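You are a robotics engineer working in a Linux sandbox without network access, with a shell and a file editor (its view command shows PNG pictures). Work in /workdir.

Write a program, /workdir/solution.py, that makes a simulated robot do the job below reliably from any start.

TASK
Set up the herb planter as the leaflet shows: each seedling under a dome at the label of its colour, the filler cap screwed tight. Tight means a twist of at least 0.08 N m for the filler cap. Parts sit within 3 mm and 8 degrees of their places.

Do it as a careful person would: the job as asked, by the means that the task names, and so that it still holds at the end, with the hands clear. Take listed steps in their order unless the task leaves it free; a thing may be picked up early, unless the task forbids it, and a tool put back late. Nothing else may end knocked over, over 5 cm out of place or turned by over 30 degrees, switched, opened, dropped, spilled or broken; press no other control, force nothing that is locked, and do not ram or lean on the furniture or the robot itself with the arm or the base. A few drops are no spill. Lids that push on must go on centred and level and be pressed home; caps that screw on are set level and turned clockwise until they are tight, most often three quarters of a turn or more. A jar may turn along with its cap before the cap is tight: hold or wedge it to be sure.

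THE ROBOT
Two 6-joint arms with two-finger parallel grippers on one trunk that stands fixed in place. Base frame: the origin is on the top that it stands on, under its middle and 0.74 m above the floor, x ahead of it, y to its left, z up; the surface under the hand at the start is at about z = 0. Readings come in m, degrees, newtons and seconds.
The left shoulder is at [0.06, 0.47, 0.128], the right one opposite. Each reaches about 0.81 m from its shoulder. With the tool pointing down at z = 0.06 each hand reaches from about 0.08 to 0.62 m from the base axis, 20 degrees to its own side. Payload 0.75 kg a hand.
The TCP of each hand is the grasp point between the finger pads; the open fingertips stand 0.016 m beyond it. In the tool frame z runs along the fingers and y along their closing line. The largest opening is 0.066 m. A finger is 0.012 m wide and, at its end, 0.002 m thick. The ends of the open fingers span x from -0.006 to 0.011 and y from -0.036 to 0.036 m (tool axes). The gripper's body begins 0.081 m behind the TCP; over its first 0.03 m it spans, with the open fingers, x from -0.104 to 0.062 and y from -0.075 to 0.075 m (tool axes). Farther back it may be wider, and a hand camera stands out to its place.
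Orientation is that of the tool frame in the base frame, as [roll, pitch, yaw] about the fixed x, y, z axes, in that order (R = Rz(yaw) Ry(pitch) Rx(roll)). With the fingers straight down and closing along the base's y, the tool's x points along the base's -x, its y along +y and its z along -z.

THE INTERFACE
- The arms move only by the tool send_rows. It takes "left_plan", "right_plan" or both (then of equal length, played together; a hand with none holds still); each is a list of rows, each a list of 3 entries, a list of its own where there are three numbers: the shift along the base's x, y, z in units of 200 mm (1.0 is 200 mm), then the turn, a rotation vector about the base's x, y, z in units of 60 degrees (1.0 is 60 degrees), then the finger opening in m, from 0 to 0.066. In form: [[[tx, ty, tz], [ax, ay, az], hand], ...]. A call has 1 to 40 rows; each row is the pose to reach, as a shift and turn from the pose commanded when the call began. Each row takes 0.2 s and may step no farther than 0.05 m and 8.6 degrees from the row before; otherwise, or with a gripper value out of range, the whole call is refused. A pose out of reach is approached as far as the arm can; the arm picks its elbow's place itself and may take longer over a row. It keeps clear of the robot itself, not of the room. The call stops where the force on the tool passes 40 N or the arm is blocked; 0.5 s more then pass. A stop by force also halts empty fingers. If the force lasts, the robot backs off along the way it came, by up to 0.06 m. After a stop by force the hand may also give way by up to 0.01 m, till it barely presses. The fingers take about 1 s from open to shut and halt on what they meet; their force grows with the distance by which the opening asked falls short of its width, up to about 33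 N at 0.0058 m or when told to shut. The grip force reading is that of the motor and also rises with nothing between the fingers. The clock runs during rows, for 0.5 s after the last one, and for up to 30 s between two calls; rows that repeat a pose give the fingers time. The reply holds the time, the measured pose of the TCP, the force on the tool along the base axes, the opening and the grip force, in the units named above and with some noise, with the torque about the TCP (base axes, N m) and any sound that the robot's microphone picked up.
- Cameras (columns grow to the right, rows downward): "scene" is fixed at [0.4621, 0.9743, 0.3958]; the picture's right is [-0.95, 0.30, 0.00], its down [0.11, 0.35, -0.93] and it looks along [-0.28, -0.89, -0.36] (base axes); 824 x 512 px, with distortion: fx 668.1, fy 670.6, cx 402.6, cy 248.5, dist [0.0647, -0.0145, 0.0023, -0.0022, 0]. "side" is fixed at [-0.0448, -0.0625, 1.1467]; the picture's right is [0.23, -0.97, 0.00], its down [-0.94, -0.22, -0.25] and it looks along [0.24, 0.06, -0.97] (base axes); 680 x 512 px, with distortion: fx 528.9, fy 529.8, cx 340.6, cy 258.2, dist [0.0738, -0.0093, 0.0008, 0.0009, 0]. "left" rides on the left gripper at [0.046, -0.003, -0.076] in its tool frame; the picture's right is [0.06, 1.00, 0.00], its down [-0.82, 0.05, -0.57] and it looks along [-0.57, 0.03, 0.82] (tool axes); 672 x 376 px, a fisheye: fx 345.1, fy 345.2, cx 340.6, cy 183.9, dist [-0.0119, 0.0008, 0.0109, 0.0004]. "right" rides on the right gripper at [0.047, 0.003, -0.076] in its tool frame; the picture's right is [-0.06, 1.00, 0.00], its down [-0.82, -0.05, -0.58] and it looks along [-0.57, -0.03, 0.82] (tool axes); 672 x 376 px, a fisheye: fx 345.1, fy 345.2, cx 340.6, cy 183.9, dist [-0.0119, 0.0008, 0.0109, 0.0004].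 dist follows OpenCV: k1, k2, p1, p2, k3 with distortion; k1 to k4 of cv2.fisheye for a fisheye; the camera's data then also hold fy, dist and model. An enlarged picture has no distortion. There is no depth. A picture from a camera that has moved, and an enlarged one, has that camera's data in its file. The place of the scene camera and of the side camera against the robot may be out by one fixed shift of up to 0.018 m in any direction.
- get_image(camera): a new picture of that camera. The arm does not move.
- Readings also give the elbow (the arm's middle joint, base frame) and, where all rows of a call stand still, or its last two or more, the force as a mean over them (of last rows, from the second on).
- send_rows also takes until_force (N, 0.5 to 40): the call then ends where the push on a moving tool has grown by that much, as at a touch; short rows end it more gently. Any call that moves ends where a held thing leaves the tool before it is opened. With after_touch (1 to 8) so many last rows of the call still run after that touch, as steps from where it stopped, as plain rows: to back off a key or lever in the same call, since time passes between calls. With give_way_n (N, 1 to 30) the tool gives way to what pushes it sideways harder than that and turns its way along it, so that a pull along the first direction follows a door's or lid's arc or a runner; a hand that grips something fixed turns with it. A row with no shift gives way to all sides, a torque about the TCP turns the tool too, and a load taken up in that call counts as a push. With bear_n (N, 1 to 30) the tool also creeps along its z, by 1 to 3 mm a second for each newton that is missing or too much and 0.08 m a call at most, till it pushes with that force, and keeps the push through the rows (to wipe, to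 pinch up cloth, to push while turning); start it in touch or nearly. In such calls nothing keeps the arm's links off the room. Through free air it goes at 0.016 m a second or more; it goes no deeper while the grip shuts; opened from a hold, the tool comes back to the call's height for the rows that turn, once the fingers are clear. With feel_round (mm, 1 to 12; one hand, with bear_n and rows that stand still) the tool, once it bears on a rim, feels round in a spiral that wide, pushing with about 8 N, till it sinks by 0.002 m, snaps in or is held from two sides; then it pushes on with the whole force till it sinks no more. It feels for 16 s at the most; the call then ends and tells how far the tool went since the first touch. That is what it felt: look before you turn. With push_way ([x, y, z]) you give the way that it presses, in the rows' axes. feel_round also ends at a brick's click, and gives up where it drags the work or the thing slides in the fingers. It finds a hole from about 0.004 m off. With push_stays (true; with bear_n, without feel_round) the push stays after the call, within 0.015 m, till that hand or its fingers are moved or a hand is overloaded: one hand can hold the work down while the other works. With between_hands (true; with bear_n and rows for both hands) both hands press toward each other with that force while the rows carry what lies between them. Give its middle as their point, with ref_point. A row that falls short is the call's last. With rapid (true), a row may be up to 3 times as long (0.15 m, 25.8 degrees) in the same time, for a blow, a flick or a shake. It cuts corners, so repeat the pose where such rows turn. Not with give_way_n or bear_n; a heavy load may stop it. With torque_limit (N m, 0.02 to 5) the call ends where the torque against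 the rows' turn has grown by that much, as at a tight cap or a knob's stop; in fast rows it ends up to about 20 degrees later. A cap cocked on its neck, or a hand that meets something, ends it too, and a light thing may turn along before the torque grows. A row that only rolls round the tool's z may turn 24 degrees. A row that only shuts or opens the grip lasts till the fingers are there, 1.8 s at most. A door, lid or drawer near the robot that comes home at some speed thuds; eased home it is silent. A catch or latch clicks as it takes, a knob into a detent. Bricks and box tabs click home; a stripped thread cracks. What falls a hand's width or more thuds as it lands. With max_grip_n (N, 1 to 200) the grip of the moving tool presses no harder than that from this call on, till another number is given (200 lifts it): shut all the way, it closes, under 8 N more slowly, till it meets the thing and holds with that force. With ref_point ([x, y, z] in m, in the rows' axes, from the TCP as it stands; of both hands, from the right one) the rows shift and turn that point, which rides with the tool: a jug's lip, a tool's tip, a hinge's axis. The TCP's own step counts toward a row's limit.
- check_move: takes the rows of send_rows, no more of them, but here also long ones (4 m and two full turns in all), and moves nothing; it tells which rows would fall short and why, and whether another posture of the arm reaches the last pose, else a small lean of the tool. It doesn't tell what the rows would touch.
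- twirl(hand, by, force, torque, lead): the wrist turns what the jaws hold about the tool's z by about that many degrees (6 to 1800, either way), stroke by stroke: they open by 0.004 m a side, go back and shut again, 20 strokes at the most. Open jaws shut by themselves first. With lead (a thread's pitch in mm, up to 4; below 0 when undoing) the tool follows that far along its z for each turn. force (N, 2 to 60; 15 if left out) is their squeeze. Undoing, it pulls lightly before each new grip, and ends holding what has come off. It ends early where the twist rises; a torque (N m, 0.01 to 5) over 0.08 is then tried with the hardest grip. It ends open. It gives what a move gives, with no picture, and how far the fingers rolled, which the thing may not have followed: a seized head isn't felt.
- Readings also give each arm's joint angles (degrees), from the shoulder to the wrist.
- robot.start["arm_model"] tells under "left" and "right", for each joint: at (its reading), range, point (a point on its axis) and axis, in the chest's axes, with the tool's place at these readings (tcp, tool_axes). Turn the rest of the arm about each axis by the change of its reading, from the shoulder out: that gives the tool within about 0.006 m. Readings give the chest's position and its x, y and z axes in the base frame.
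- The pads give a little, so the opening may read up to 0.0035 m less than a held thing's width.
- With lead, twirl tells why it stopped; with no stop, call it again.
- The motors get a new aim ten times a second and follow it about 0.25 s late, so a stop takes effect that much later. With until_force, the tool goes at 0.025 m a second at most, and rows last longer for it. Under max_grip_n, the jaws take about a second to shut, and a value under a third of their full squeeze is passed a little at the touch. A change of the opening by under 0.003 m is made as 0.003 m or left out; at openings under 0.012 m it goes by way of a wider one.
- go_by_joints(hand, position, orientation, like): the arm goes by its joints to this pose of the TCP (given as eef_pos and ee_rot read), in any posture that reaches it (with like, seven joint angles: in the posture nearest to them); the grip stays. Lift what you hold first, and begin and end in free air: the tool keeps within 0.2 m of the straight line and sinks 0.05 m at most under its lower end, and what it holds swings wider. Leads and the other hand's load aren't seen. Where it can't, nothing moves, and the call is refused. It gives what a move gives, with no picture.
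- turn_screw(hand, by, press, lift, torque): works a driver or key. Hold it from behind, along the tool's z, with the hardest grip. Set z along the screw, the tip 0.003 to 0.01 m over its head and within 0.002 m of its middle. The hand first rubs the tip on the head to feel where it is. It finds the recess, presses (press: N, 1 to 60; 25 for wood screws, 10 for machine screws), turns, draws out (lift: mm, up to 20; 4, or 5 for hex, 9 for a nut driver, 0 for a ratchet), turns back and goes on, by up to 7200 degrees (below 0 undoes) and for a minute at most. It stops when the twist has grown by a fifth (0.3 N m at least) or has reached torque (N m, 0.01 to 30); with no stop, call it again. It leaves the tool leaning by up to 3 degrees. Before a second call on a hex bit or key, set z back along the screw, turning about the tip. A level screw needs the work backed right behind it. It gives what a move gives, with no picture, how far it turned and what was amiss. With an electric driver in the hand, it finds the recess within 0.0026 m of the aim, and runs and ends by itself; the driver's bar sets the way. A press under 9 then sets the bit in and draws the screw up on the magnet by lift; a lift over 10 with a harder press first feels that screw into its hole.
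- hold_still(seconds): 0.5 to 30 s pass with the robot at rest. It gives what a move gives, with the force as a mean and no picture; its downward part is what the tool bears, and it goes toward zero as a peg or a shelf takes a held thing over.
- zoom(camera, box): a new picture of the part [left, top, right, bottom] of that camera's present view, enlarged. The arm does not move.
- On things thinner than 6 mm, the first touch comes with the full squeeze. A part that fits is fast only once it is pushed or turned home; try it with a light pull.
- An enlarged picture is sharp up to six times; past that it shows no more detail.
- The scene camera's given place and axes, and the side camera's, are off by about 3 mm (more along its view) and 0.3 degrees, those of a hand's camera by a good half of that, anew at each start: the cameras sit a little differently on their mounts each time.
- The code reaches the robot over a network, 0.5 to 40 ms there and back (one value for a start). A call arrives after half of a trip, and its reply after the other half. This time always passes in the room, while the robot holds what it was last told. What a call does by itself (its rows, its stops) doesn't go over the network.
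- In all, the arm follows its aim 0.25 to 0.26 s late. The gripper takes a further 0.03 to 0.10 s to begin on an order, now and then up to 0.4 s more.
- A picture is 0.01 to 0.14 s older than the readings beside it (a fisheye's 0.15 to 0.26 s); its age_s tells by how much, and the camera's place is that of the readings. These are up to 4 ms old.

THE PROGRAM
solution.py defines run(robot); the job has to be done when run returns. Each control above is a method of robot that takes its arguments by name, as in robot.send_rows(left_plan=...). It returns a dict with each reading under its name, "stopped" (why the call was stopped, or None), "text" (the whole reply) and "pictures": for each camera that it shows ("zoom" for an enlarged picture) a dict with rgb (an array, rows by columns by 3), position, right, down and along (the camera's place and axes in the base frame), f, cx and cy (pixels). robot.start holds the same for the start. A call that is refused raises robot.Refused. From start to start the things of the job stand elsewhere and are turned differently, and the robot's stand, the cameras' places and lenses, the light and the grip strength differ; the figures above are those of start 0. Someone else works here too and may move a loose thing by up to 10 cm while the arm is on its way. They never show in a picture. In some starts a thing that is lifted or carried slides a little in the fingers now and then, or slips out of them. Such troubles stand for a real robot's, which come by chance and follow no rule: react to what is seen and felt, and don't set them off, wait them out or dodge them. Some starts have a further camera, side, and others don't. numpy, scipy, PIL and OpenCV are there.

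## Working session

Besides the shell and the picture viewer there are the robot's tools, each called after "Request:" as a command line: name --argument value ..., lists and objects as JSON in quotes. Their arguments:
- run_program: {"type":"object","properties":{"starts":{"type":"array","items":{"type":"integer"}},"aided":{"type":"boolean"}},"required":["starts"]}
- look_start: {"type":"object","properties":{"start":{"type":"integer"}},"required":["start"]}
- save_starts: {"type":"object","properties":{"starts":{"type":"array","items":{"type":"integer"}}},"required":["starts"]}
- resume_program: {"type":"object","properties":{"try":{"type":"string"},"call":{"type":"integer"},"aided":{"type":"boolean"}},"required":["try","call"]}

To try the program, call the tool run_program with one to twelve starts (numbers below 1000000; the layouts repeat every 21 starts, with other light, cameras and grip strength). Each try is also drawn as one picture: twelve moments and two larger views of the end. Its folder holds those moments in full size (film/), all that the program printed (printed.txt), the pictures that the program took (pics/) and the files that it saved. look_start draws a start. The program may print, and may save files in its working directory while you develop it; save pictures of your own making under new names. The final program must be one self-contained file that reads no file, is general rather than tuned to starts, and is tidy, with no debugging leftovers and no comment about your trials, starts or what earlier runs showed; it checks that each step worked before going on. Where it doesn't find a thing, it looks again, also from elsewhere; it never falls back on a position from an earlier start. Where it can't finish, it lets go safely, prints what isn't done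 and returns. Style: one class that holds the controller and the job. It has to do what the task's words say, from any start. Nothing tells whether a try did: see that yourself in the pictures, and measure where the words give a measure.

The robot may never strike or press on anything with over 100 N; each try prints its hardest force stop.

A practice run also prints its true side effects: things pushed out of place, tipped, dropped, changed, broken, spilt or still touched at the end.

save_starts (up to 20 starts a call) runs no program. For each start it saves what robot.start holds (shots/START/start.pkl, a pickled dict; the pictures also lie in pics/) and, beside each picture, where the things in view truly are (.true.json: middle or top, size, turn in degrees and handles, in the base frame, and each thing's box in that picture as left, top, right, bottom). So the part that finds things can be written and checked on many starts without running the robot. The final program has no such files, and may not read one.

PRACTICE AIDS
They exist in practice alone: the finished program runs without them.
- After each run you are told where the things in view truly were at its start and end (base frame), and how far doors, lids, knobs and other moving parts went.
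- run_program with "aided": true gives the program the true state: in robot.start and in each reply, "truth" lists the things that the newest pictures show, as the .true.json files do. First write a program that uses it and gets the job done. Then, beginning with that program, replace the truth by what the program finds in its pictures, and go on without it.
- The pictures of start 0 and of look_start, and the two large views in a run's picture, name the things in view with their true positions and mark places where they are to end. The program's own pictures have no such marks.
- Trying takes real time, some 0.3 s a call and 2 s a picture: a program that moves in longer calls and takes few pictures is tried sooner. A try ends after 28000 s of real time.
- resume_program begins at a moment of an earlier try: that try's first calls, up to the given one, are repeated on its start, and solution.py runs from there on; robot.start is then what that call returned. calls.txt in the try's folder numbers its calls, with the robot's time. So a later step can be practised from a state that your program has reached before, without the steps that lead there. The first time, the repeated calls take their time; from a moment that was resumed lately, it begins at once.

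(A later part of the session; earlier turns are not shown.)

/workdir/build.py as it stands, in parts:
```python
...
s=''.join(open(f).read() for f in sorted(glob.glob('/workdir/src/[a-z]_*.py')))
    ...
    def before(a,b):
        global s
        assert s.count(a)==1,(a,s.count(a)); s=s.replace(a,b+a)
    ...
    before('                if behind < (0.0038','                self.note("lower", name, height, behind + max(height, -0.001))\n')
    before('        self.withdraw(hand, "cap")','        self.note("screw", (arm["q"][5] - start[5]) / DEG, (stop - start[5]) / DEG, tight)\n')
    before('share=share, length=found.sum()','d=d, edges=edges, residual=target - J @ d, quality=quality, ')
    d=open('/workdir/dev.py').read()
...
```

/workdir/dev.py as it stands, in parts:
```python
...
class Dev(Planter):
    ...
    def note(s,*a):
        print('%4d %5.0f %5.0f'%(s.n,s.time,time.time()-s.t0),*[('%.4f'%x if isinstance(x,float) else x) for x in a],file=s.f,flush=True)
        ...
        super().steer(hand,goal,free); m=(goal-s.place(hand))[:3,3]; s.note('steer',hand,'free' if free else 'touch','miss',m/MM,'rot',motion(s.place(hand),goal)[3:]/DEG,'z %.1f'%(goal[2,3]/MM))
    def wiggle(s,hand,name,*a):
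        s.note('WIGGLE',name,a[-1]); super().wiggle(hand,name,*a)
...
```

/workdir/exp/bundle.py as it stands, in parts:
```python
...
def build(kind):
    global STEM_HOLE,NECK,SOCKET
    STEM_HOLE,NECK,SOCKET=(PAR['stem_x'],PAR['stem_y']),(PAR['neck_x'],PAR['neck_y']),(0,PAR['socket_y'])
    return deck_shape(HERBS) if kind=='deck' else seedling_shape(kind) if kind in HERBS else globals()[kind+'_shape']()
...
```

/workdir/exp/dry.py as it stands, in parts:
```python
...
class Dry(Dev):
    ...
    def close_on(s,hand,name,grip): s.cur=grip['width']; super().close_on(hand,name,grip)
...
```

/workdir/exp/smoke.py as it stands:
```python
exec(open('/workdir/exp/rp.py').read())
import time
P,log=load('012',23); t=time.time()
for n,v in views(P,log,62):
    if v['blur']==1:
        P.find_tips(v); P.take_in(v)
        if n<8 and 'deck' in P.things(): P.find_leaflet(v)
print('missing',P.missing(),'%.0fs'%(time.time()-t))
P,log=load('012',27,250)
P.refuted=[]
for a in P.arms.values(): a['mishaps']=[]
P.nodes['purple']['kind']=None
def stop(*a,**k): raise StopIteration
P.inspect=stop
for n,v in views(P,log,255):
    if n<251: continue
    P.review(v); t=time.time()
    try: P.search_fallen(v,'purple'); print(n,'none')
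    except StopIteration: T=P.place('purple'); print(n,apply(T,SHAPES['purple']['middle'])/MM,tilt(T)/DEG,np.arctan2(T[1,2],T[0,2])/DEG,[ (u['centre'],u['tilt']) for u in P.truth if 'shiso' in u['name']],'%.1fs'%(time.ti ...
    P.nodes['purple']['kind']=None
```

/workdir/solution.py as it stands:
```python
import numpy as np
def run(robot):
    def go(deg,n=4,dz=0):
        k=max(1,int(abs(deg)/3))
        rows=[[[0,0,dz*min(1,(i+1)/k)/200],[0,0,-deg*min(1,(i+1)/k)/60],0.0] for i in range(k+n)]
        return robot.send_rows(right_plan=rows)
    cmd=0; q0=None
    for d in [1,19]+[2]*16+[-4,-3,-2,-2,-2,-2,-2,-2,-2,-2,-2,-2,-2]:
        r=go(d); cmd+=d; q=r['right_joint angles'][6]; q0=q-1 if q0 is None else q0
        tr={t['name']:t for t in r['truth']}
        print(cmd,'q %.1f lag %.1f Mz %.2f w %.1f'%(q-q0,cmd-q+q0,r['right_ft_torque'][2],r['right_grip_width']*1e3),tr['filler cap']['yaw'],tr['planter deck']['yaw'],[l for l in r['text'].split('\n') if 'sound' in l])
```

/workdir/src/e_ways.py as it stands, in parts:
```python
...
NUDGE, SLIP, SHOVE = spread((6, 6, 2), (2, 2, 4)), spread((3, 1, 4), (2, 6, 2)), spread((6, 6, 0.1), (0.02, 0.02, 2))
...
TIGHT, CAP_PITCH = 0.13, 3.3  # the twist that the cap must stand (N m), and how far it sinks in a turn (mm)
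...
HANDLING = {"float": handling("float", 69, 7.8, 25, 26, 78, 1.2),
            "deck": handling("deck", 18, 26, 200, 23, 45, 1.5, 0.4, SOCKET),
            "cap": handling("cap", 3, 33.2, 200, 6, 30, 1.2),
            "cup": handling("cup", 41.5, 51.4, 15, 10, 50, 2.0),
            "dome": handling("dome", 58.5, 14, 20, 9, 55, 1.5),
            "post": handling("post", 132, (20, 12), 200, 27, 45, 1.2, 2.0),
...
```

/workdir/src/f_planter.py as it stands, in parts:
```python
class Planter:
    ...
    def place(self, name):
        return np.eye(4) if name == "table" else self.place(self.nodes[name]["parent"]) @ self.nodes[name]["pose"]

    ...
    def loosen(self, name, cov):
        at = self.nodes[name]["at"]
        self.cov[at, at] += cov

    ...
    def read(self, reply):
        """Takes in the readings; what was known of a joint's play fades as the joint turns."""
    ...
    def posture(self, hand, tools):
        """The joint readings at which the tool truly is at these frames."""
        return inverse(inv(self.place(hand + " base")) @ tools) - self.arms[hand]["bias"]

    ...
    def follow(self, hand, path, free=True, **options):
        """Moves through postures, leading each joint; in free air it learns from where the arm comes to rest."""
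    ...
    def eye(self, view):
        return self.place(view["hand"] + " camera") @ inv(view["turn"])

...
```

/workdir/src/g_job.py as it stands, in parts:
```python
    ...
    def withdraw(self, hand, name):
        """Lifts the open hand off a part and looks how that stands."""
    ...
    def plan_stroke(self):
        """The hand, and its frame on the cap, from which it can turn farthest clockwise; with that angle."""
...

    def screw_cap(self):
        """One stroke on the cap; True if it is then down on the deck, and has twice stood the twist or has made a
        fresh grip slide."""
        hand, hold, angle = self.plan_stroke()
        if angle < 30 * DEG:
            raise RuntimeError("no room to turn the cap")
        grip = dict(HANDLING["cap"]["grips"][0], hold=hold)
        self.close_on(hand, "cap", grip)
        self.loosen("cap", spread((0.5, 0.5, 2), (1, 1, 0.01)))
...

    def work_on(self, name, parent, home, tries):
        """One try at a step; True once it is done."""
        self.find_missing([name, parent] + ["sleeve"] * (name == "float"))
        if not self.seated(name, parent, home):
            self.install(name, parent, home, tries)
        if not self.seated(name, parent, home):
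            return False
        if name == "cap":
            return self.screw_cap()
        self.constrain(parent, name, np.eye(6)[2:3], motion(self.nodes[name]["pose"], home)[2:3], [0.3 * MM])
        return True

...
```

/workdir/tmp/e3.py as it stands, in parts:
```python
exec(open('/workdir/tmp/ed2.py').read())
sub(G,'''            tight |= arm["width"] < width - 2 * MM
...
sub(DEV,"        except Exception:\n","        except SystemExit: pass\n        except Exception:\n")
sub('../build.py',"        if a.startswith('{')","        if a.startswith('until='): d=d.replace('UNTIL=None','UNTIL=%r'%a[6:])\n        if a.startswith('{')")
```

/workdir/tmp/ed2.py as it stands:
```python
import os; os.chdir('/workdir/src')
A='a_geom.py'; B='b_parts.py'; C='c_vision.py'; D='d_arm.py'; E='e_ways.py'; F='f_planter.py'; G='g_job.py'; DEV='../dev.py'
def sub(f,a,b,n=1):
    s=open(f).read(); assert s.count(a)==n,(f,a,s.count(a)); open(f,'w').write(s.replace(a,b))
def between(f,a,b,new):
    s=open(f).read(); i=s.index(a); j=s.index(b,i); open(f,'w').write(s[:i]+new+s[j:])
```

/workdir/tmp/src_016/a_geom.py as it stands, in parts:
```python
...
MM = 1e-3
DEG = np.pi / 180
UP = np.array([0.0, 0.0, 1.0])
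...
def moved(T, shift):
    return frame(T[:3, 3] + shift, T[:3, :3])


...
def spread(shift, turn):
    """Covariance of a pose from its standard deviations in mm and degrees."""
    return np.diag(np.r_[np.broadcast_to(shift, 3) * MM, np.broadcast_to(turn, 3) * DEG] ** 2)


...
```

```bash
cd /workdir && cat > tmp/e4.py <<'EOF'
exec(open('/workdir/tmp/ed2.py').read())
between(G,'    def screw_cap(self):','    def work_on','''    def cap_is_down(self):
        return self.nodes["cap"]["pose"][2, 3] < 15.6 * MM

    def twist(self, hand, angle):
        """Turns the gripped cap by up to that angle. True if it stands the twist twice at one place, or if it is
        down on the deck already and the fingers slide on it."""
        arm, stop = self.arms[hand], -np.inf
        start, width = arm["q"], arm["width"]
        sink = self.posture(hand, moved(self.place(hand), -UP * MM)) - start

        def turn(further, **options):
            """Rolls the hand on by these angles, pressing a little and following the thread."""
            turns = arm["q"][5] - start[5] + np.array(further)[:, None] * DEG
            path = start + sink * (1 + CAP_PITCH * turns / (2 * np.pi)) + turns * np.eye(6)[5]
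            return self.follow(hand, path, free=False, **options)["stopped"]

        for _ in range(16):
            turned, sliding = arm["q"][5] - start[5], arm["width"] < width - 2 * MM
            if self.cap_is_down() and (sliding or turned > 120 * DEG):
                return True
            if sliding or angle - turned < 9 * DEG:
                break
            if not turn(np.arange(3, min(52, (angle - turned) / DEG), 3), torque_limit=TIGHT):
                turn([-1.5])
            elif arm["q"][5] - stop > 8 * DEG:
                stop = arm["q"][5]
            else:
                turn([-1.5])
                turn(np.arange(2, 13, 2), torque_limit=1.6 * TIGHT)
                return True
        return False

    def screw_cap(self):
        """One stroke on the cap; True if it is then tight."""
        hand, hold, angle = self.plan_stroke()
        if angle < 30 * DEG:
            raise RuntimeError("no room to turn the cap")
        grip = dict(HANDLING["cap"]["grips"][0], hold=hold)
        self.close_on(hand, "cap", grip)
        self.loosen("cap", spread((0.5, 0.5, 2), (1, 1, 0.01)))
        self.loosen("tank", SHOVE / 4)
        tight = self.twist(hand, angle)
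        self.grip(hand, grip["opening"])
        self.withdraw(hand, "cap")
        return tight and self.cap_is_down()

''')
between('../build.py',"    before('        self.withdraw(hand","    before('share=","")
sub(DEV,"    def wiggle(s,","""    def twist(s,hand,angle):
        q=s.arms[hand]['q'][5]; ok=super().twist(hand,angle); s.note('screw',(s.arms[hand]['q'][5]-q)/DEG,angle/DEG,ok,'z %.1f'%(s.nodes['cap']['pose'][2,3]/MM)); return ok
    def wiggle(s,""")
EOF
python3 tmp/e4.py; python3 build.py dev && python3 exp/dry.py 3 | tail -2;  python3 build.py dev runs/017_start88/state_0112.pkl until=cap
```

```text
2241 lines
The planter is set up.
calls 416 real 35
2241 lines
```

Request:
resume_program --try "017_start88" --call 112 --aided true

```text
start 88: the program ran to its end; ended at 507 s after 73 calls; force stops 0; side effects: none; picture: runs/021_start88/film.png
truly, at the start (base frame, m): planter tank middle [0.175, -0.021, 0.035], turned 106.0 degrees; level float middle [0.447, -0.395, 0.045], turned -35.0 degrees; planter deck middle [0.401, -0.071, 0.021], turned -87.0 degrees; planting cup middle [0.117, 0.22, 0.024], turned -64.0 degrees; basil seedling middle [0.338, 0.149, 0.044], turned -93.0 degrees; seedling dome middle [0.215, -0.247, 0.035], turned 33.0 degrees; planting cup middle [0.155, 0.361, 0.024], turned 86.0 degrees; shiso seedling middle [0.445, 0.328, 0.04], turned 164.0 degrees; seedling dome middle [0.303, -0.311, 0.035], turned 84.0 degrees; planting cup middle [0.227, 0.275, 0.024], turned -76.0 degrees; chive seedling middle [0.342, 0.224, 0.044], turned -23.0 degrees; seedling dome middle [0.208, -0.373, 0.035], turned 152.0 degrees; lamp post middle [0.341, -0.514, 0.084], turned -55.0 degrees; lamp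 hood middle [0.567, 0.302, 0.015], turned 85.0 degrees; filler cap middle [0.384, -0.385, 0.008], turned -162.0 degrees; seedling holder middle [0.342, 0.224, 0.012], turned -93.0 degrees
truly, at the end (base frame, m): planter tank middle [0.175, -0.021, 0.035], turned 106.0 degrees; level float middle [0.104, 0.087, 0.053], turned -105.0 degrees; planter deck middle [0.175, -0.021, 0.085], turned 106.0 degrees; planting cup middle [0.117, 0.22, 0.024], turned -64.0 degrees; basil seedling middle [0.338, 0.149, 0.044], turned -93.0 degrees; seedling dome middle [0.215, -0.247, 0.035], turned 33.0 degrees; planting cup middle [0.155, 0.361, 0.024], turned 86.0 degrees; shiso seedling middle [0.445, 0.328, 0.04], turned 164.0 degrees; seedling dome middle [0.303, -0.311, 0.035], turned 84.0 degrees; planting cup middle [0.227, 0.275, 0.024], turned -76.0 degrees; chive seedling middle [0.342, 0.224, 0.044], turned -23.0 degrees; seedling dome middle [0.208, -0.373, 0.035], turned 152.0 degrees; lamp post middle [0.341, -0.514, 0.084], turned -55.0 degrees; lamp hood middle [0.567, 0.302, 0.015], turned 85.0 degrees; filler cap middle [0.171, -0.154, 0.086], turned 79.0 degrees; seedling holder middle [0.342, 0.224, 0.012], turned -93.0 degrees
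calls 185 real 205
```

```bash
cd /workdir && python3 build.py dev '{"float":0.5,"deck":0.25,"cap":0.3,"cup":0.13,"green":0.13,"purple":0.13,"yellow":0.13,"dome":0.13,"post":0.4,"hood":0.3}' && python3 exp/smoke.py | head -2
```

```text
2241 lines
missing ['leaflet', 'sleeve', 'post'] 41s
251 [419.85 574.17  19.65] 81.70481095033843 100.25161353905493 [([0.417, 0.578, 0.019], 82)] 6.2s
```

Request:
run_program --starts '[93,94,95,96,97,98,99,100,101,102,103,105]' --aided true

```text
start 93: the program ran to its end; ended at 1623 s after 581 calls; force stops 0; side effects: none; picture: runs/022_start93/film.png
truly, at the start (base frame, m): planter tank middle [0.241, -0.072, 0.035], turned -101.0 degrees; level float middle [0.362, -0.439, 0.045], turned 142.0 degrees; planter deck middle [0.422, -0.158, 0.021], turned -91.0 degrees; planting cup middle [0.192, 0.223, 0.024], turned -145.0 degrees; basil seedling middle [0.475, 0.084, 0.04], turned -54.0 degrees; seedling dome middle [0.108, -0.305, 0.035], turned -176.0 degrees; planting cup middle [0.271, 0.401, 0.024], turned 74.0 degrees; shiso seedling middle [0.34, 0.3, 0.044], turned -62.0 degrees; seedling dome middle [0.292, -0.345, 0.035], turned -148.0 degrees; planting cup middle [0.08, 0.32, 0.024], turned -164.0 degrees; chive seedling middle [0.33, 0.225, 0.044], turned -27.0 degrees; seedling dome middle [0.245, -0.491, 0.035], turned -10.0 degrees; lamp post middle [0.459, -0.473, 0.084], turned -70.0 degrees; lamp hood middle [0.469, 0.283, 0.015], turned 90.0 degrees; filler cap middle [0.413, -0.366, 0.008], turned -116.0 degrees; post holder middle [0.459, -0.473, 0.014], turned -70.0 degrees
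truly, at the end (base frame, m): planter tank middle [0.242, -0.073, 0.035], turned -102.0 degrees; level float middle [0.255, -0.203, 0.053], turned 175.0 degrees; planter deck middle [0.241, -0.074, 0.085], turned -102.0 degrees; planting cup middle [0.23, -0.072, 0.066], turned 54.0 degrees; basil seedling middle [0.248, 0.011, 0.086], turned 34.0 degrees; seedling dome middle [0.213, -0.156, 0.116], turned 173.0 degrees; planting cup middle [0.247, 0.012, 0.066], turned 17.0 degrees; shiso seedling middle [0.23, -0.073, 0.086], turned 91.0 degrees; seedling dome middle [0.248, 0.012, 0.116], turned 95.0 degrees; planting cup middle [0.213, -0.155, 0.066], turned 49.0 degrees; chive seedling middle [0.213, -0.157, 0.086], turned 140.0 degrees; seedling dome middle [0.23, -0.072, 0.116], turned 54.0 degrees; lamp post middle [0.283, -0.083, 0.159], turned -102.0 degrees; lamp hood middle [0.252, -0.077, 0.228], turned -102.0 degrees; filler cap middle [0.307, 0.041, 0.086], turned -179.0 degrees; post holder middle [0.459, -0.473, 0.014], turned -70.0 degrees
sabotage
the post is not where it was
sabotage
the hood is not where it was
The planter is set up.
calls 581 real 1973

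start 94: the program ran to its end; ended at 1852 s after 660 calls; force stops 0; side effects: none; picture: runs/022_start94/film.png
truly, at the start (base frame, m): planter tank middle [0.271, -0.09, 0.035], turned -91.0 degrees; level float middle [0.357, -0.327, 0.045], turned 176.0 degrees; planter deck middle [0.446, -0.114, 0.021], turned -94.0 degrees; planting cup middle [0.145, 0.073, 0.024], turned 155.0 degrees; basil seedling middle [0.36, 0.149, 0.044], turned -90.0 degrees; seedling dome middle [0.279, -0.304, 0.035], turned -94.0 degrees; planting cup middle [0.274, 0.156, 0.024], turned 2.0 degrees; shiso seedling middle [0.409, 0.377, 0.04], turned -85.0 degrees; seedling dome middle [0.132, -0.269, 0.035], turned -113.0 degrees; planting cup middle [0.075, 0.228, 0.024], turned -93.0 degrees; chive seedling middle [0.27, 0.26, 0.04], turned -151.0 degrees; seedling dome middle [0.249, -0.408, 0.035], turned 13.0 degrees; lamp post middle [0.48, -0.474, 0.084], turned -101.0 degrees; lamp hood middle [0.471, 0.218, 0.015], turned 91.0 degrees; filler cap middle [0.373, -0.395, 0.008], turned 16.0 degrees; seedling holder middle [0.36, 0.224, 0.012], turned -90.0 degrees
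truly, at the end (base frame, m): planter tank middle [0.271, -0.09, 0.035], turned -91.0 degrees; level float middle [0.308, -0.214, 0.053], turned 168.0 degrees; planter deck middle [0.271, -0.091, 0.085], turned -91.0 degrees; planting cup middle [0.258, -0.175, 0.066], turned -102.0 degrees; basil seedling middle [0.261, -0.005, 0.086], turned -106.0 degrees; seedling dome middle [0.26, -0.09, 0.116], turned -127.0 degrees; planting cup middle [0.261, -0.004, 0.066], turned -167.0 degrees; shiso seedling middle [0.26, -0.09, 0.086], turned 62.0 degrees; seedling dome middle [0.259, -0.174, 0.116], turned -64.0 degrees; planting cup middle [0.26, -0.09, 0.066], turned 0.0 degrees; chive seedling middle [0.258, -0.173, 0.086], turned 163.0 degrees; seedling dome middle [0.261, -0.004, 0.116], turned -64.0 degrees; lamp post middle [0.314, -0.092, 0.159], turned -91.0 degrees; lamp hood middle [0.282, -0.091, 0.228], turned -91.0 degrees; filler cap middle [0.315, 0.035, 0.086], turned 89.0 degrees; post holder middle [0.48, -0.474, 0.014], turned -101.0 degrees
sabotage
the fingers met something at the cup 1
sabotage
The planter is set up.
calls 660 real 2080

start 95: the program ran to its end; ended at 1675 s after 597 calls; force stops 0; side effects: none; picture: runs/022_start95/film.png
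truly, at the start (base frame, m): planter tank middle [0.286, 0.014, 0.035], turned -90.0 degrees; level float middle [0.075, -0.279, 0.045], turned 97.0 degrees; planter deck middle [0.445, -0.017, 0.021], turned -95.0 degrees; planting cup middle [0.166, 0.128, 0.024], turned -27.0 degrees; basil seedling middle [0.294, 0.235, 0.04], turned 9.0 degrees; seedling dome middle [0.108, -0.202, 0.035], turned 68.0 degrees; planting cup middle [0.199, 0.278, 0.024], turned 40.0 degrees; shiso seedling middle [0.372, 0.502, 0.04], turned -58.0 degrees; seedling dome middle [0.26, -0.214, 0.035], turned 88.0 degrees; planting cup middle [0.213, 0.484, 0.024], turned -156.0 degrees; chive seedling middle [0.378, 0.315, 0.044], turned -22.0 degrees; seedling dome middle [0.279, -0.422, 0.035], turned 175.0 degrees; lamp post middle [0.486, -0.341, 0.084], turned -90.0 degrees; lamp hood middle [0.488, 0.372, 0.015], turned -93.0 degrees; filler cap middle [0.285, -0.298, 0.008], turned 148.0 degrees; seedling holder middle [0.378, 0.315, 0.012], turned -92.0 degrees
truly, at the end (base frame, m): planter tank middle [0.287, 0.014, 0.035], turned -90.0 degrees; level float middle [0.326, -0.11, 0.053], turned 36.0 degrees; planter deck middle [0.286, 0.014, 0.085], turned -90.0 degrees; planting cup middle [-0.006, 0.08, 0.023], turned -50.0 degrees; basil seedling middle [0.275, 0.097, 0.086], turned -6.0 degrees; seedling dome middle [0.275, 0.014, 0.116], turned -171.0 degrees; planting cup middle [0.274, 0.098, 0.066], turned 124.0 degrees; shiso seedling middle [0.275, 0.013, 0.086], turned -118.0 degrees; seedling dome middle [0.275, 0.099, 0.116], turned -31.0 degrees; planting cup middle [0.274, 0.014, 0.066], turned 65.0 degrees; chive seedling middle [0.378, 0.315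, 0.044], turned -22.0 degrees; seedling dome middle [0.279, -0.422, 0.035], turned 175.0 degrees; lamp post middle [0.328, 0.014, 0.159], turned 90.0 degrees; lamp hood middle [0.297, 0.014, 0.227], turned -90.0 degrees; filler cap middle [0.327, 0.14, 0.086], turned 117.0 degrees; seedling holder middle [0.378, 0.315, 0.012], turned -92.0 degrees
sabotage
the deck does not go home
the cap is not where it was
the left arm was stopped: stopped in row 6 (left hand): the held thing left the tool; the commanded pose is now the measured one
sabotage
the cup 3 is not in the grip
no way to bring the cup 3 to its place
sabotage
The planter is set up.
calls 597 real 1967

start 96: the program ran to its end; ended at 1561 s after 555 calls; force stops 0; side effects: none; picture: runs/022_start96/film.png
truly, at the start (base frame, m): planter tank middle [0.232, -0.067, 0.035], turned 93.0 degrees; level float middle [0.328, -0.253, 0.045], turned 31.0 degrees; planter deck middle [0.402, -0.055, 0.021], turned 90.0 degrees; planting cup middle [0.054, 0.187, 0.024], turned 149.0 degrees; basil seedling middle [0.376, 0.176, 0.044], turned -90.0 degrees; seedling dome middle [0.219, -0.286, 0.035], turned -27.0 degrees; planting cup middle [0.075, 0.087, 0.024], turned 28.0 degrees; shiso seedling middle [0.169, 0.361, 0.04], turned -115.0 degrees; seedling dome middle [0.317, -0.331, 0.035], turned -155.0 degrees; planting cup middle [0.153, 0.219, 0.024], turned 69.0 degrees; chive seedling middle [0.376, 0.251, 0.044], turned -20.0 degrees; seedling dome middle [0.236, -0.434, 0.035], turned 168.0 degrees; lamp post middle [0.38, -0.491, 0.084], turned -106.0 degrees; lamp hood middle [0.633, 0.259, 0.015], turned -96.0 degrees; filler cap middle [0.449, -0.391, 0.008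], turned 89.0 degrees; seedling holder middle [0.376, 0.251, 0.012], turned -90.0 degrees
truly, at the end (base frame, m): planter tank middle [0.232, -0.067, 0.035], turned 93.0 degrees; level float middle [0.186, 0.054, 0.053], turned -178.0 degrees; planter deck middle [0.232, -0.068, 0.085], turned 92.0 degrees; planting cup middle [0.241, 0.017, 0.066], turned 167.0 degrees; basil seedling middle [0.247, -0.155, 0.086], turned 107.0 degrees; seedling dome middle [0.248, -0.152, 0.116], turned -10.0 degrees; planting cup middle [0.244, -0.067, 0.066], turned 100.0 degrees; shiso seedling middle [0.244, -0.068, 0.086], turned 66.0 degrees; seedling dome middle [0.244, -0.067, 0.116], turned -123.0 degrees; planting cup middle [0.247, -0.153, 0.066], turned -73.0 degrees; chive seedling middle [0.241, 0.016, 0.086], turned -48.0 degrees; seedling dome middle [0.242, 0.017, 0.116], turned 20.0 degrees; lamp post middle [0.19, -0.07, 0.159], turned -88.0 degrees; lamp hood middle [0.221, -0.069, 0.228], turned 92.0 degrees; filler cap middle [0.196, -0.195, 0.086], turned -73.0 degrees; post holder middle [0.38, -0.491, 0.014], turned -106.0 degrees
sabotage
the left arm was stopped: stopped in row 14 (left hand): the held thing left the tool; the commanded pose is now the measured one
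the left arm was stopped: stopped in row 6 (left hand): the held thing left the tool; the commanded pose is now the measured one
The planter is set up.
calls 555 real 1739

start 97: the program ran to its end; ended at 1953 s after 623 calls; force stops 0; side effects: none; picture: runs/022_start97/film.png
truly, at the start (base frame, m): planter tank middle [0.277, -0.091, 0.035], turned -93.0 degrees; level float middle [0.296, -0.46, 0.045], turned -129.0 degrees; planter deck middle [0.442, -0.09, 0.021], turned -91.0 degrees; planting cup middle [0.1, 0.27, 0.024], turned 133.0 degrees; basil seedling middle [0.161, 0.079, 0.04], turned -26.0 degrees; seedling dome middle [0.169, -0.337, 0.035], turned -101.0 degrees; planting cup middle [0.262, 0.186, 0.024], turned -74.0 degrees; shiso seedling middle [0.125, 0.168, 0.04], turned 165.0 degrees; seedling dome middle [0.267, -0.344, 0.035], turned 122.0 degrees; planting cup middle [0.391, 0.414, 0.024], turned 94.0 degrees; chive seedling middle [0.381, 0.217, 0.044], turned -16.0 degrees; seedling dome middle [0.195, -0.578, 0.035], turned 143.0 degrees; lamp post middle [0.415, -0.447, 0.084], turned -63.0 degrees; lamp hood middle [0.57, 0.249, 0.015], turned -2.0 degrees; filler cap middle [0.453, -0.359, 0.008], turned -141.0 degrees; seedling holder middle [0.381, 0.217, 0.012], turned -86.0 degrees
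truly, at the end (base frame, m): planter tank middle [0.276, -0.09, 0.035], turned -93.0 degrees; level float middle [0.31, -0.215, 0.053], turned -57.0 degrees; planter deck middle [0.276, -0.09, 0.085], turned -93.0 degrees; planting cup middle [0.26, -0.174, 0.066], turned -156.0 degrees; basil seedling middle [0.268, -0.005, 0.086], turned -15.0 degrees; seedling dome middle [0.169, -0.337, 0.035], turned -101.0 degrees; planting cup middle [0.33, 0.091, 0.023], turned -76.0 degrees; shiso seedling middle [0.125, 0.168, 0.04], turned 165.0 degrees; seedling dome middle [0.269, -0.005, 0.116], turned -61.0 degrees; planting cup middle [0.269, -0.005, 0.066], turned 43.0 degrees; chive seedling middle [0.261, -0.173, 0.086], turned 10.0 degrees; seedling dome middle [0.261, -0.174, 0.116], turned -130.0 degrees; lamp post middle [0.32, -0.093, 0.159], turned 87.0 degrees; lamp hood middle [0.164, 0.035, 0.045], turned -175.0 degrees; filler cap middle [0.323, 0.034, 0.086], turned -160.0 degrees; post holder middle [0.415, -0.447, 0.014], turned -63.0 degrees
sabotage
the cup 2 is not in the grip
no way to bring the cup 2 to its place
sabotage
the post is not where it was
sabotage
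the hood is not where it was
the hood cannot be found
The planter is set up.
calls 623 real 2173

start 98: the program ran to its end; ended at 1604 s after 586 calls; force stops 0; side effects: none; picture: runs/022_start98/film.png
truly, at the start (base frame, m): planter tank middle [0.27, -0.086, 0.035], turned -90.0 degrees; level float middle [0.078, -0.311, 0.045], turned -124.0 degrees; planter deck middle [0.429, -0.093, 0.021], turned -87.0 degrees; planting cup middle [0.145, 0.079, 0.024], turned -175.0 degrees; basil seedling middle [0.317, 0.117, 0.04], turned 145.0 degrees; seedling dome middle [0.055, -0.157, 0.035], turned 145.0 degrees; planting cup middle [0.138, 0.197, 0.024], turned 130.0 degrees; shiso seedling middle [0.342, 0.334, 0.044], turned -49.0 degrees; seedling dome middle [0.273, -0.301, 0.035], turned 76.0 degrees; planting cup middle [0.194, 0.371, 0.024], turned 146.0 degrees; chive seedling middle [0.246, 0.216, 0.04], turned 173.0 degrees; seedling dome middle [0.283, -0.475, 0.035], turned 15.0 degrees; lamp post middle [0.456, -0.442, 0.084], turned -103.0 degrees; lamp hood middle [0.544, 0.302, 0.015], turned 36.0 degrees; filler cap middle [0.351, -0.286, 0.008], turned -41.0 degrees; seedling holder middle [0.35, 0.259, 0.012], turned -84.0 degrees
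truly, at the end (base frame, m): planter tank middle [0.27, -0.086, 0.035], turned -90.0 degrees; level float middle [0.309, -0.211, 0.053], turned -39.0 degrees; planter deck middle [0.27, -0.085, 0.085], turned -90.0 degrees; planting cup middle [0.258, -0.17, 0.066], turned 19.0 degrees; basil seedling middle [0.258, -0.001, 0.086], turned 145.0 degrees; seedling dome middle [0.258, -0.086, 0.116], turned 116.0 degrees; planting cup middle [0.258, -0.086, 0.066], turned -19.0 degrees; shiso seedling middle [0.258, -0.088, 0.086], turned 118.0 degrees; seedling dome middle [0.259, -0.001, 0.116], turned -118.0 degrees; planting cup middle [0.259, 0.0, 0.066], turned 42.0 degrees; chive seedling middle [0.259, -0.172, 0.086], turned 45.0 degrees; seedling dome middle [0.258, -0.17, 0.116], turned 73.0 degrees; lamp post middle [0.312, -0.086, 0.159], turned 90.0 degrees; lamp hood middle [0.28, -0.087, 0.228], turned -90.0 degrees; filler cap middle [0.311, 0.041, 0.086], turned -11.0 degrees; post holder middle [0.457, -0.442, 0.014], turned -103.0 degrees
sabotage
the float cannot be set down from this grip
sabotage
the yellow is not where it was
the hood is not where it was
The planter is set up.
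calls 586 real 1882

start 99: the program ran to its end; ended at 1264 s after 462 calls; force stops 0; side effects: none; picture: runs/022_start99/film.png
truly, at the start (base frame, m): planter tank middle [0.265, 0.044, 0.035], turned 94.0 degrees; level float middle [0.207, -0.4, 0.045], turned 167.0 degrees; planter deck middle [0.449, -0.016, 0.021], turned -96.0 degrees; planting cup middle [0.267, 0.405, 0.024], turned -52.0 degrees; basil seedling middle [0.357, 0.272, 0.044], turned -90.0 degrees; seedling dome middle [0.151, -0.198, 0.035], turned -109.0 degrees; planting cup middle [0.375, 0.537, 0.024], turned 121.0 degrees; shiso seedling middle [0.358, 0.422, 0.044], turned -55.0 degrees; seedling dome middle [0.257, -0.31, 0.035], turned -80.0 degrees; planting cup middle [0.081, 0.301, 0.024], turned -155.0 degrees; chive seedling middle [0.262, 0.321, 0.04], turned 174.0 degrees; seedling dome middle [0.453, -0.366, 0.035], turned 1.0 degrees; lamp post middle [0.498, -0.253, 0.084], turned -89.0 degrees; lamp hood middle [0.463, 0.323, 0.015], turned -101.0 degrees; filler cap middle [0.326, -0.158, 0.008], turned 177.0 degrees; seedling holder middle [0.358, 0.347, 0.012], turned -90.0 degrees
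truly, at the end (base frame, m): planter tank middle [0.265, 0.044, 0.035], turned 94.0 degrees; level float middle [0.218, 0.166, 0.053], turned 67.0 degrees; planter deck middle [0.266, 0.043, 0.085], turned 93.0 degrees; planting cup middle [0.278, 0.043, 0.066], turned -79.0 degrees; basil seedling middle [0.284, -0.041, 0.086], turned 93.0 degrees; seedling dome middle [0.284, -0.041, 0.116], turned -123.0 degrees; planting cup middle [0.284, -0.041, 0.066], turned -101.0 degrees; shiso seedling middle [0.278, 0.042, 0.086], turned -98.0 degrees; seedling dome middle [0.274, 0.128, 0.116], turned 118.0 degrees; planting cup middle [0.273, 0.129, 0.066], turned -122.0 degrees; chive seedling middle [0.274, 0.128, 0.086], turned 95.0 degrees; seedling dome middle [0.277, 0.044, 0.116], turned -85.0 degrees; lamp post middle [0.48, -0.233, 0.038], turned -51.0 degrees; lamp hood middle [0.463, 0.323, 0.015], turned -101.0 degrees; filler cap middle [0.232, -0.085, 0.086], turned -14.0 degrees; seedling holder middle [0.358, 0.347, 0.012], turned -90.0 degrees
the fingers met something at the deck
sabotage
the post is not where it was
no way to bring the post to its place
The planter is set up.
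calls 462 real 1827

start 100: the program ran to its end; ended at 1368 s after 466 calls; force stops 0; side effects: none; picture: runs/022_start100/film.png
truly, at the start (base frame, m): planter tank middle [0.226, -0.092, 0.035], turned -99.0 degrees; level float middle [0.38, -0.319, 0.045], turned -91.0 degrees; planter deck middle [0.404, -0.066, 0.021], turned -91.0 degrees; planting cup middle [0.077, 0.139, 0.024], turned -36.0 degrees; basil seedling middle [0.363, 0.161, 0.044], turned -92.0 degrees; seedling dome middle [0.219, -0.303, 0.035], turned -90.0 degrees; planting cup middle [0.271, 0.159, 0.024], turned -7.0 degrees; shiso seedling middle [0.184, 0.286, 0.04], turned -133.0 degrees; seedling dome middle [0.299, -0.395, 0.035], turned -91.0 degrees; planting cup middle [0.208, 0.388, 0.024], turned -83.0 degrees; chive seedling middle [0.365, 0.236, 0.044], turned -22.0 degrees; seedling dome middle [0.217, -0.438, 0.035], turned 70.0 degrees; lamp post middle [0.416, -0.468, 0.084], turned -102.0 degrees; lamp hood middle [0.515, 0.259, 0.015], turned -90.0 degrees; filler cap middle [0.435, -0.343, 0.008], turned -133.0 degrees; seedling holder middle [0.365, 0.236, 0.012], turned -92.0 degrees
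truly, at the end (base frame, m): planter tank middle [0.226, -0.093, 0.035], turned -99.0 degrees; level float middle [0.248, -0.267, 0.009], turned -88.0 degrees; planter deck middle [0.226, -0.094, 0.085], turned -99.0 degrees; planting cup middle [0.215, -0.092, 0.066], turned 75.0 degrees; basil seedling middle [0.228, -0.01, 0.086], turned -116.0 degrees; seedling dome middle [0.228, -0.009, 0.116], turned -69.0 degrees; planting cup middle [0.201, -0.176, 0.066], turned -72.0 degrees; shiso seedling middle [0.214, -0.093, 0.086], turned 52.0 degrees; seedling dome middle [0.201, -0.177, 0.116], turned -40.0 degrees; planting cup middle [0.227, -0.008, 0.066], turned -122.0 degrees; chive seedling middle [0.201, -0.175, 0.086], turned 28.0 degrees; seedling dome middle [0.214, -0.092, 0.116], turned 120.0 degrees; lamp post middle [0.329, -0.5, 0.006], turned 65.0 degrees; lamp hood middle [0.515, 0.259, 0.015], turned -90.0 degrees; filler cap middle [0.286, 0.025, 0.086], turned -128.0 degrees; post holder middle [0.415, -0.468, 0.014], turned -102.0 degrees
sabotage
no way to bring the float to its place
sabotage
the post is not where it was
no way to bring the post to its place
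The planter is set up.
calls 466 real 1873

start 101: the program ran to its end; ended at 1494 s after 562 calls; force stops 0; side effects: none; picture: runs/022_start101/film.png
truly, at the start (base frame, m): planter tank middle [0.22, 0.012, 0.035], turned -104.0 degrees; level float middle [0.439, -0.321, 0.045], turned 82.0 degrees; planter deck middle [0.414, -0.058, 0.021], turned 95.0 degrees; planting cup middle [0.246, 0.225, 0.024], turned -74.0 degrees; basil seedling middle [0.36, 0.249, 0.044], turned -90.0 degrees; seedling dome middle [0.283, -0.231, 0.035], turned -91.0 degrees; planting cup middle [0.153, 0.23, 0.024], turned 154.0 degrees; shiso seedling middle [0.302, 0.476, 0.04], turned 12.0 degrees; seedling dome middle [0.215, -0.31, 0.035], turned -174.0 degrees; planting cup middle [0.209, 0.405, 0.024], turned 3.0 degrees; chive seedling middle [0.279, 0.319, 0.04], turned 136.0 degrees; seedling dome middle [0.281, -0.48, 0.035], turned 112.0 degrees; lamp post middle [0.376, -0.42, 0.084], turned -91.0 degrees; lamp hood middle [0.459, 0.379, 0.015], turned 89.0 degrees; filler cap middle [0.367, -0.266, 0.008], turned -57.0 degrees; seedling holder middle [0.36, 0.324, 0.012], turned -90.0 degrees
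truly, at the end (base frame, m): planter tank middle [0.219, 0.012, 0.035], turned -104.0 degrees; level float middle [0.227, -0.117, 0.053], turned 51.0 degrees; planter deck middle [0.219, 0.013, 0.085], turned -104.0 degrees; planting cup middle [0.208, 0.015, 0.066], turned -59.0 degrees; basil seedling middle [0.228, 0.098, 0.086], turned -119.0 degrees; seedling dome middle [0.208, 0.015, 0.116], turned 150.0 degrees; planting cup middle [0.188, -0.066, 0.066], turned -149.0 degrees; shiso seedling middle [0.208, 0.014, 0.086], turned -63.0 degrees; seedling dome middle [0.228, 0.099, 0.116], turned 52.0 degrees; planting cup middle [0.228, 0.099, 0.066], turned -42.0 degrees; chive seedling middle [0.188, -0.066, 0.086], turned -118.0 degrees; seedling dome middle [0.188, -0.065, 0.116], turned -172.0 degrees; lamp post middle [0.26, 0.003, 0.159], turned -104.0 degrees; lamp hood middle [0.23, 0.011, 0.227], turned -104.0 degrees; filler cap middle [0.29, 0.125, 0.086], turned -41.0 degrees; post holder middle [0.376, -0.42, 0.014], turned -91.0 degrees
sabotage
the cup 3 is not where it was
The planter is set up.
calls 562 real 1716

start 102: the program ran to its end; ended at 1191 s after 431 calls; force stops 0; side effects: none; picture: runs/022_start102/film.png
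truly, at the start (base frame, m): planter tank middle [0.23, -0.057, 0.035], turned 87.0 degrees; level float middle [0.366, -0.37, 0.045], turned 85.0 degrees; planter deck middle [0.429, -0.061, 0.021], turned -93.0 degrees; planting cup middle [0.07, 0.181, 0.024], turned 74.0 degrees; basil seedling middle [0.361, 0.17, 0.044], turned -90.0 degrees; seedling dome middle [0.067, -0.264, 0.035], turned -23.0 degrees; planting cup middle [0.205, 0.15, 0.024], turned -89.0 degrees; shiso seedling middle [0.27, 0.307, 0.04], turned -101.0 degrees; seedling dome middle [0.237, -0.428, 0.035], turned -16.0 degrees; planting cup middle [0.346, 0.423, 0.024], turned -145.0 degrees; chive seedling middle [0.361, 0.245, 0.044], turned -20.0 degrees; seedling dome middle [0.199, -0.601, 0.035], turned 67.0 degrees; lamp post middle [0.385, -0.469, 0.084], turned -67.0 degrees; lamp hood middle [0.459, 0.265, 0.015], turned -90.0 degrees; filler cap middle [0.18, -0.253, 0.008], turned -22.0 degrees; seedling holder middle [0.361, 0.245, 0.012], turned -90.0 degrees
truly, at the end (base frame, m): planter tank middle [0.23, -0.057, 0.035], turned 87.0 degrees; level float middle [0.199, 0.07, 0.053], turned -96.0 degrees; planter deck middle [0.231, -0.056, 0.085], turned 87.0 degrees; planting cup middle [0.248, 0.028, 0.066], turned 102.0 degrees; basil seedling middle [0.237, -0.141, 0.086], turned 11.0 degrees; seedling dome middle [0.248, 0.029, 0.116], turned 109.0 degrees; planting cup middle [0.243, -0.057, 0.066], turned 117.0 degrees; shiso seedling middle [0.244, -0.057, 0.086], turned 15.0 degrees; seedling dome middle [0.244, -0.057, 0.116], turned 42.0 degrees; planting cup middle [0.238, -0.141, 0.066], turned 24.0 degrees; chive seedling middle [0.249, 0.027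, 0.086], turned -50.0 degrees; seedling dome middle [0.238, -0.142, 0.116], turned 167.0 degrees; lamp post middle [0.49, -0.323, 0.006], turned 134.0 degrees; lamp hood middle [0.459, 0.265, 0.015], turned -90.0 degrees; filler cap middle [0.182, -0.179, 0.086], turned 170.0 degrees; post holder middle [0.385, -0.468, 0.014], turned -67.0 degrees
sabotage
the cup 1 is not where it was
sabotage
no way to bring the post to its place
The planter is set up.
calls 431 real 1772

start 103: the program ran to its end; ended at 1579 s after 570 calls; force stops 0; side effects: none; picture: runs/022_start103/film.png
truly, at the start (base frame, m): planter tank middle [0.231, -0.072, 0.035], turned -86.0 degrees; level float middle [0.275, -0.259, 0.045], turned -52.0 degrees; planter deck middle [0.423, -0.078, 0.021], turned -85.0 degrees; planting cup middle [0.169, 0.157, 0.024], turned 124.0 degrees; basil seedling middle [0.264, 0.141, 0.04], turned -91.0 degrees; seedling dome middle [0.079, -0.265, 0.035], turned 8.0 degrees; planting cup middle [0.308, 0.383, 0.024], turned 107.0 degrees; shiso seedling middle [0.36, 0.299, 0.044], turned -55.0 degrees; seedling dome middle [0.251, -0.33, 0.035], turned 10.0 degrees; planting cup middle [0.23, 0.254, 0.024], turned -137.0 degrees; chive seedling middle [0.36, 0.224, 0.044], turned -20.0 degrees; seedling dome middle [0.282, -0.438, 0.035], turned -135.0 degrees; lamp post middle [0.481, -0.451, 0.084], turned -123.0 degrees; lamp hood middle [0.523, 0.287, 0.015], turned -132.0 degrees; filler cap middle [0.48, -0.279, 0.008], turned 76.0 degrees; seedling holder middle [0.36, 0.224, 0.012], turned -90.0 degrees
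truly, at the end (base frame, m): planter tank middle [0.231, -0.072, 0.035], turned -86.0 degrees; level float middle [0.279, -0.193, 0.053], turned 56.0 degrees; planter deck middle [0.231, -0.072, 0.085], turned -86.0 degrees; planting cup middle [0.225, -0.157, 0.066], turned -37.0 degrees; basil seedling middle [0.214, 0.012, 0.086], turned -102.0 degrees; seedling dome middle [0.22, -0.073, 0.116], turned -18.0 degrees; planting cup middle [0.214, 0.011, 0.066], turned 51.0 degrees; shiso seedling middle [0.22, -0.074, 0.086], turned 54.0 degrees; seedling dome middle [0.214, 0.012, 0.116], turned -92.0 degrees; planting cup middle [0.22, -0.073, 0.066], turned 46.0 degrees; chive seedling middle [0.226, -0.158, 0.086], turned 148.0 degrees; seedling dome middle [0.226, -0.157, 0.116], turned -13.0 degrees; lamp post middle [0.274, -0.069, 0.159], turned -86.0 degrees; lamp hood middle [0.242, -0.07, 0.227], turned -86.0 degrees; filler cap middle [0.264, 0.057, 0.086], turned 125.0 degrees; post holder middle [0.481, -0.451, 0.014], turned -123.0 degrees
sabotage
the dome 3 is not where it was
sabotage
the post is not where it was
sabotage
The planter is set up.
calls 570 real 1893

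start 105: the program ran to its end; ended at 1455 s after 542 calls; force stops 0; side effects: none; picture: runs/022_start105/film.png
truly, at the start (base frame, m): planter tank middle [0.218, 0.074, 0.035], turned -94.0 degrees; level float middle [0.525, -0.233, 0.045], turned 39.0 degrees; planter deck middle [0.384, 0.065, 0.021], turned -91.0 degrees; planting cup middle [0.071, 0.277, 0.024], turned -131.0 degrees; basil seedling middle [0.31, 0.299, 0.044], turned -90.0 degrees; seedling dome middle [0.275, -0.158, 0.035], turned -106.0 degrees; planting cup middle [0.178, 0.311, 0.024], turned 155.0 degrees; shiso seedling middle [0.328, 0.536, 0.04], turned -144.0 degrees; seedling dome middle [0.171, -0.136, 0.035], turned -81.0 degrees; planting cup middle [0.217, 0.411, 0.024], turned 12.0 degrees; chive seedling middle [0.31, 0.45, 0.044], turned -136.0 degrees; seedling dome middle [0.051, -0.32, 0.035], turned -74.0 degrees; lamp post middle [0.289, -0.376, 0.084], turned -126.0 degrees; lamp hood middle [0.423, 0.374, 0.015], turned -91.0 degrees; filler cap middle [0.367, -0.197, 0.008], turned -136.0 degrees; seedling holder middle [0.31, 0.374, 0.012], turned -90.0 degrees
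truly, at the end (base frame, m): planter tank middle [0.218, 0.074, 0.035], turned -94.0 degrees; level float middle [0.249, -0.052, 0.053], turned -41.0 degrees; planter deck middle [0.218, 0.073, 0.085], turned -94.0 degrees; planting cup middle [0.201, -0.011, 0.066], turned -121.0 degrees; basil seedling middle [0.212, 0.157, 0.086], turned -124.0 degrees; seedling dome middle [0.201, -0.01, 0.116], turned -98.0 degrees; planting cup middle [0.212, 0.158, 0.066], turned 135.0 degrees; shiso seedling middle [0.207, 0.074, 0.086], turned 132.0 degrees; seedling dome middle [0.212, 0.157, 0.116], turned 96.0 degrees; planting cup middle [0.206, 0.074, 0.066], turned -7.0 degrees; chive seedling middle [0.205, 0.486, 0.019], turned 103.0 degrees; seedling dome middle [0.206, 0.076, 0.116], turned 114.0 degrees; lamp post middle [0.26, 0.07, 0.159], turned 86.0 degrees; lamp hood middle [0.229, 0.072, 0.228], turned -94.0 degrees; filler cap middle [0.267, 0.196, 0.086], turned -48.0 degrees; post holder middle [0.289, -0.376, 0.014], turned -126.0 degrees
sabotage
the right arm was stopped: stopped in row 40 (right hand): the held thing left the tool; the commanded pose is now the measured one
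sabotage
the left arm was stopped: out of reach
The planter is set up.
calls 542 real 1738
```

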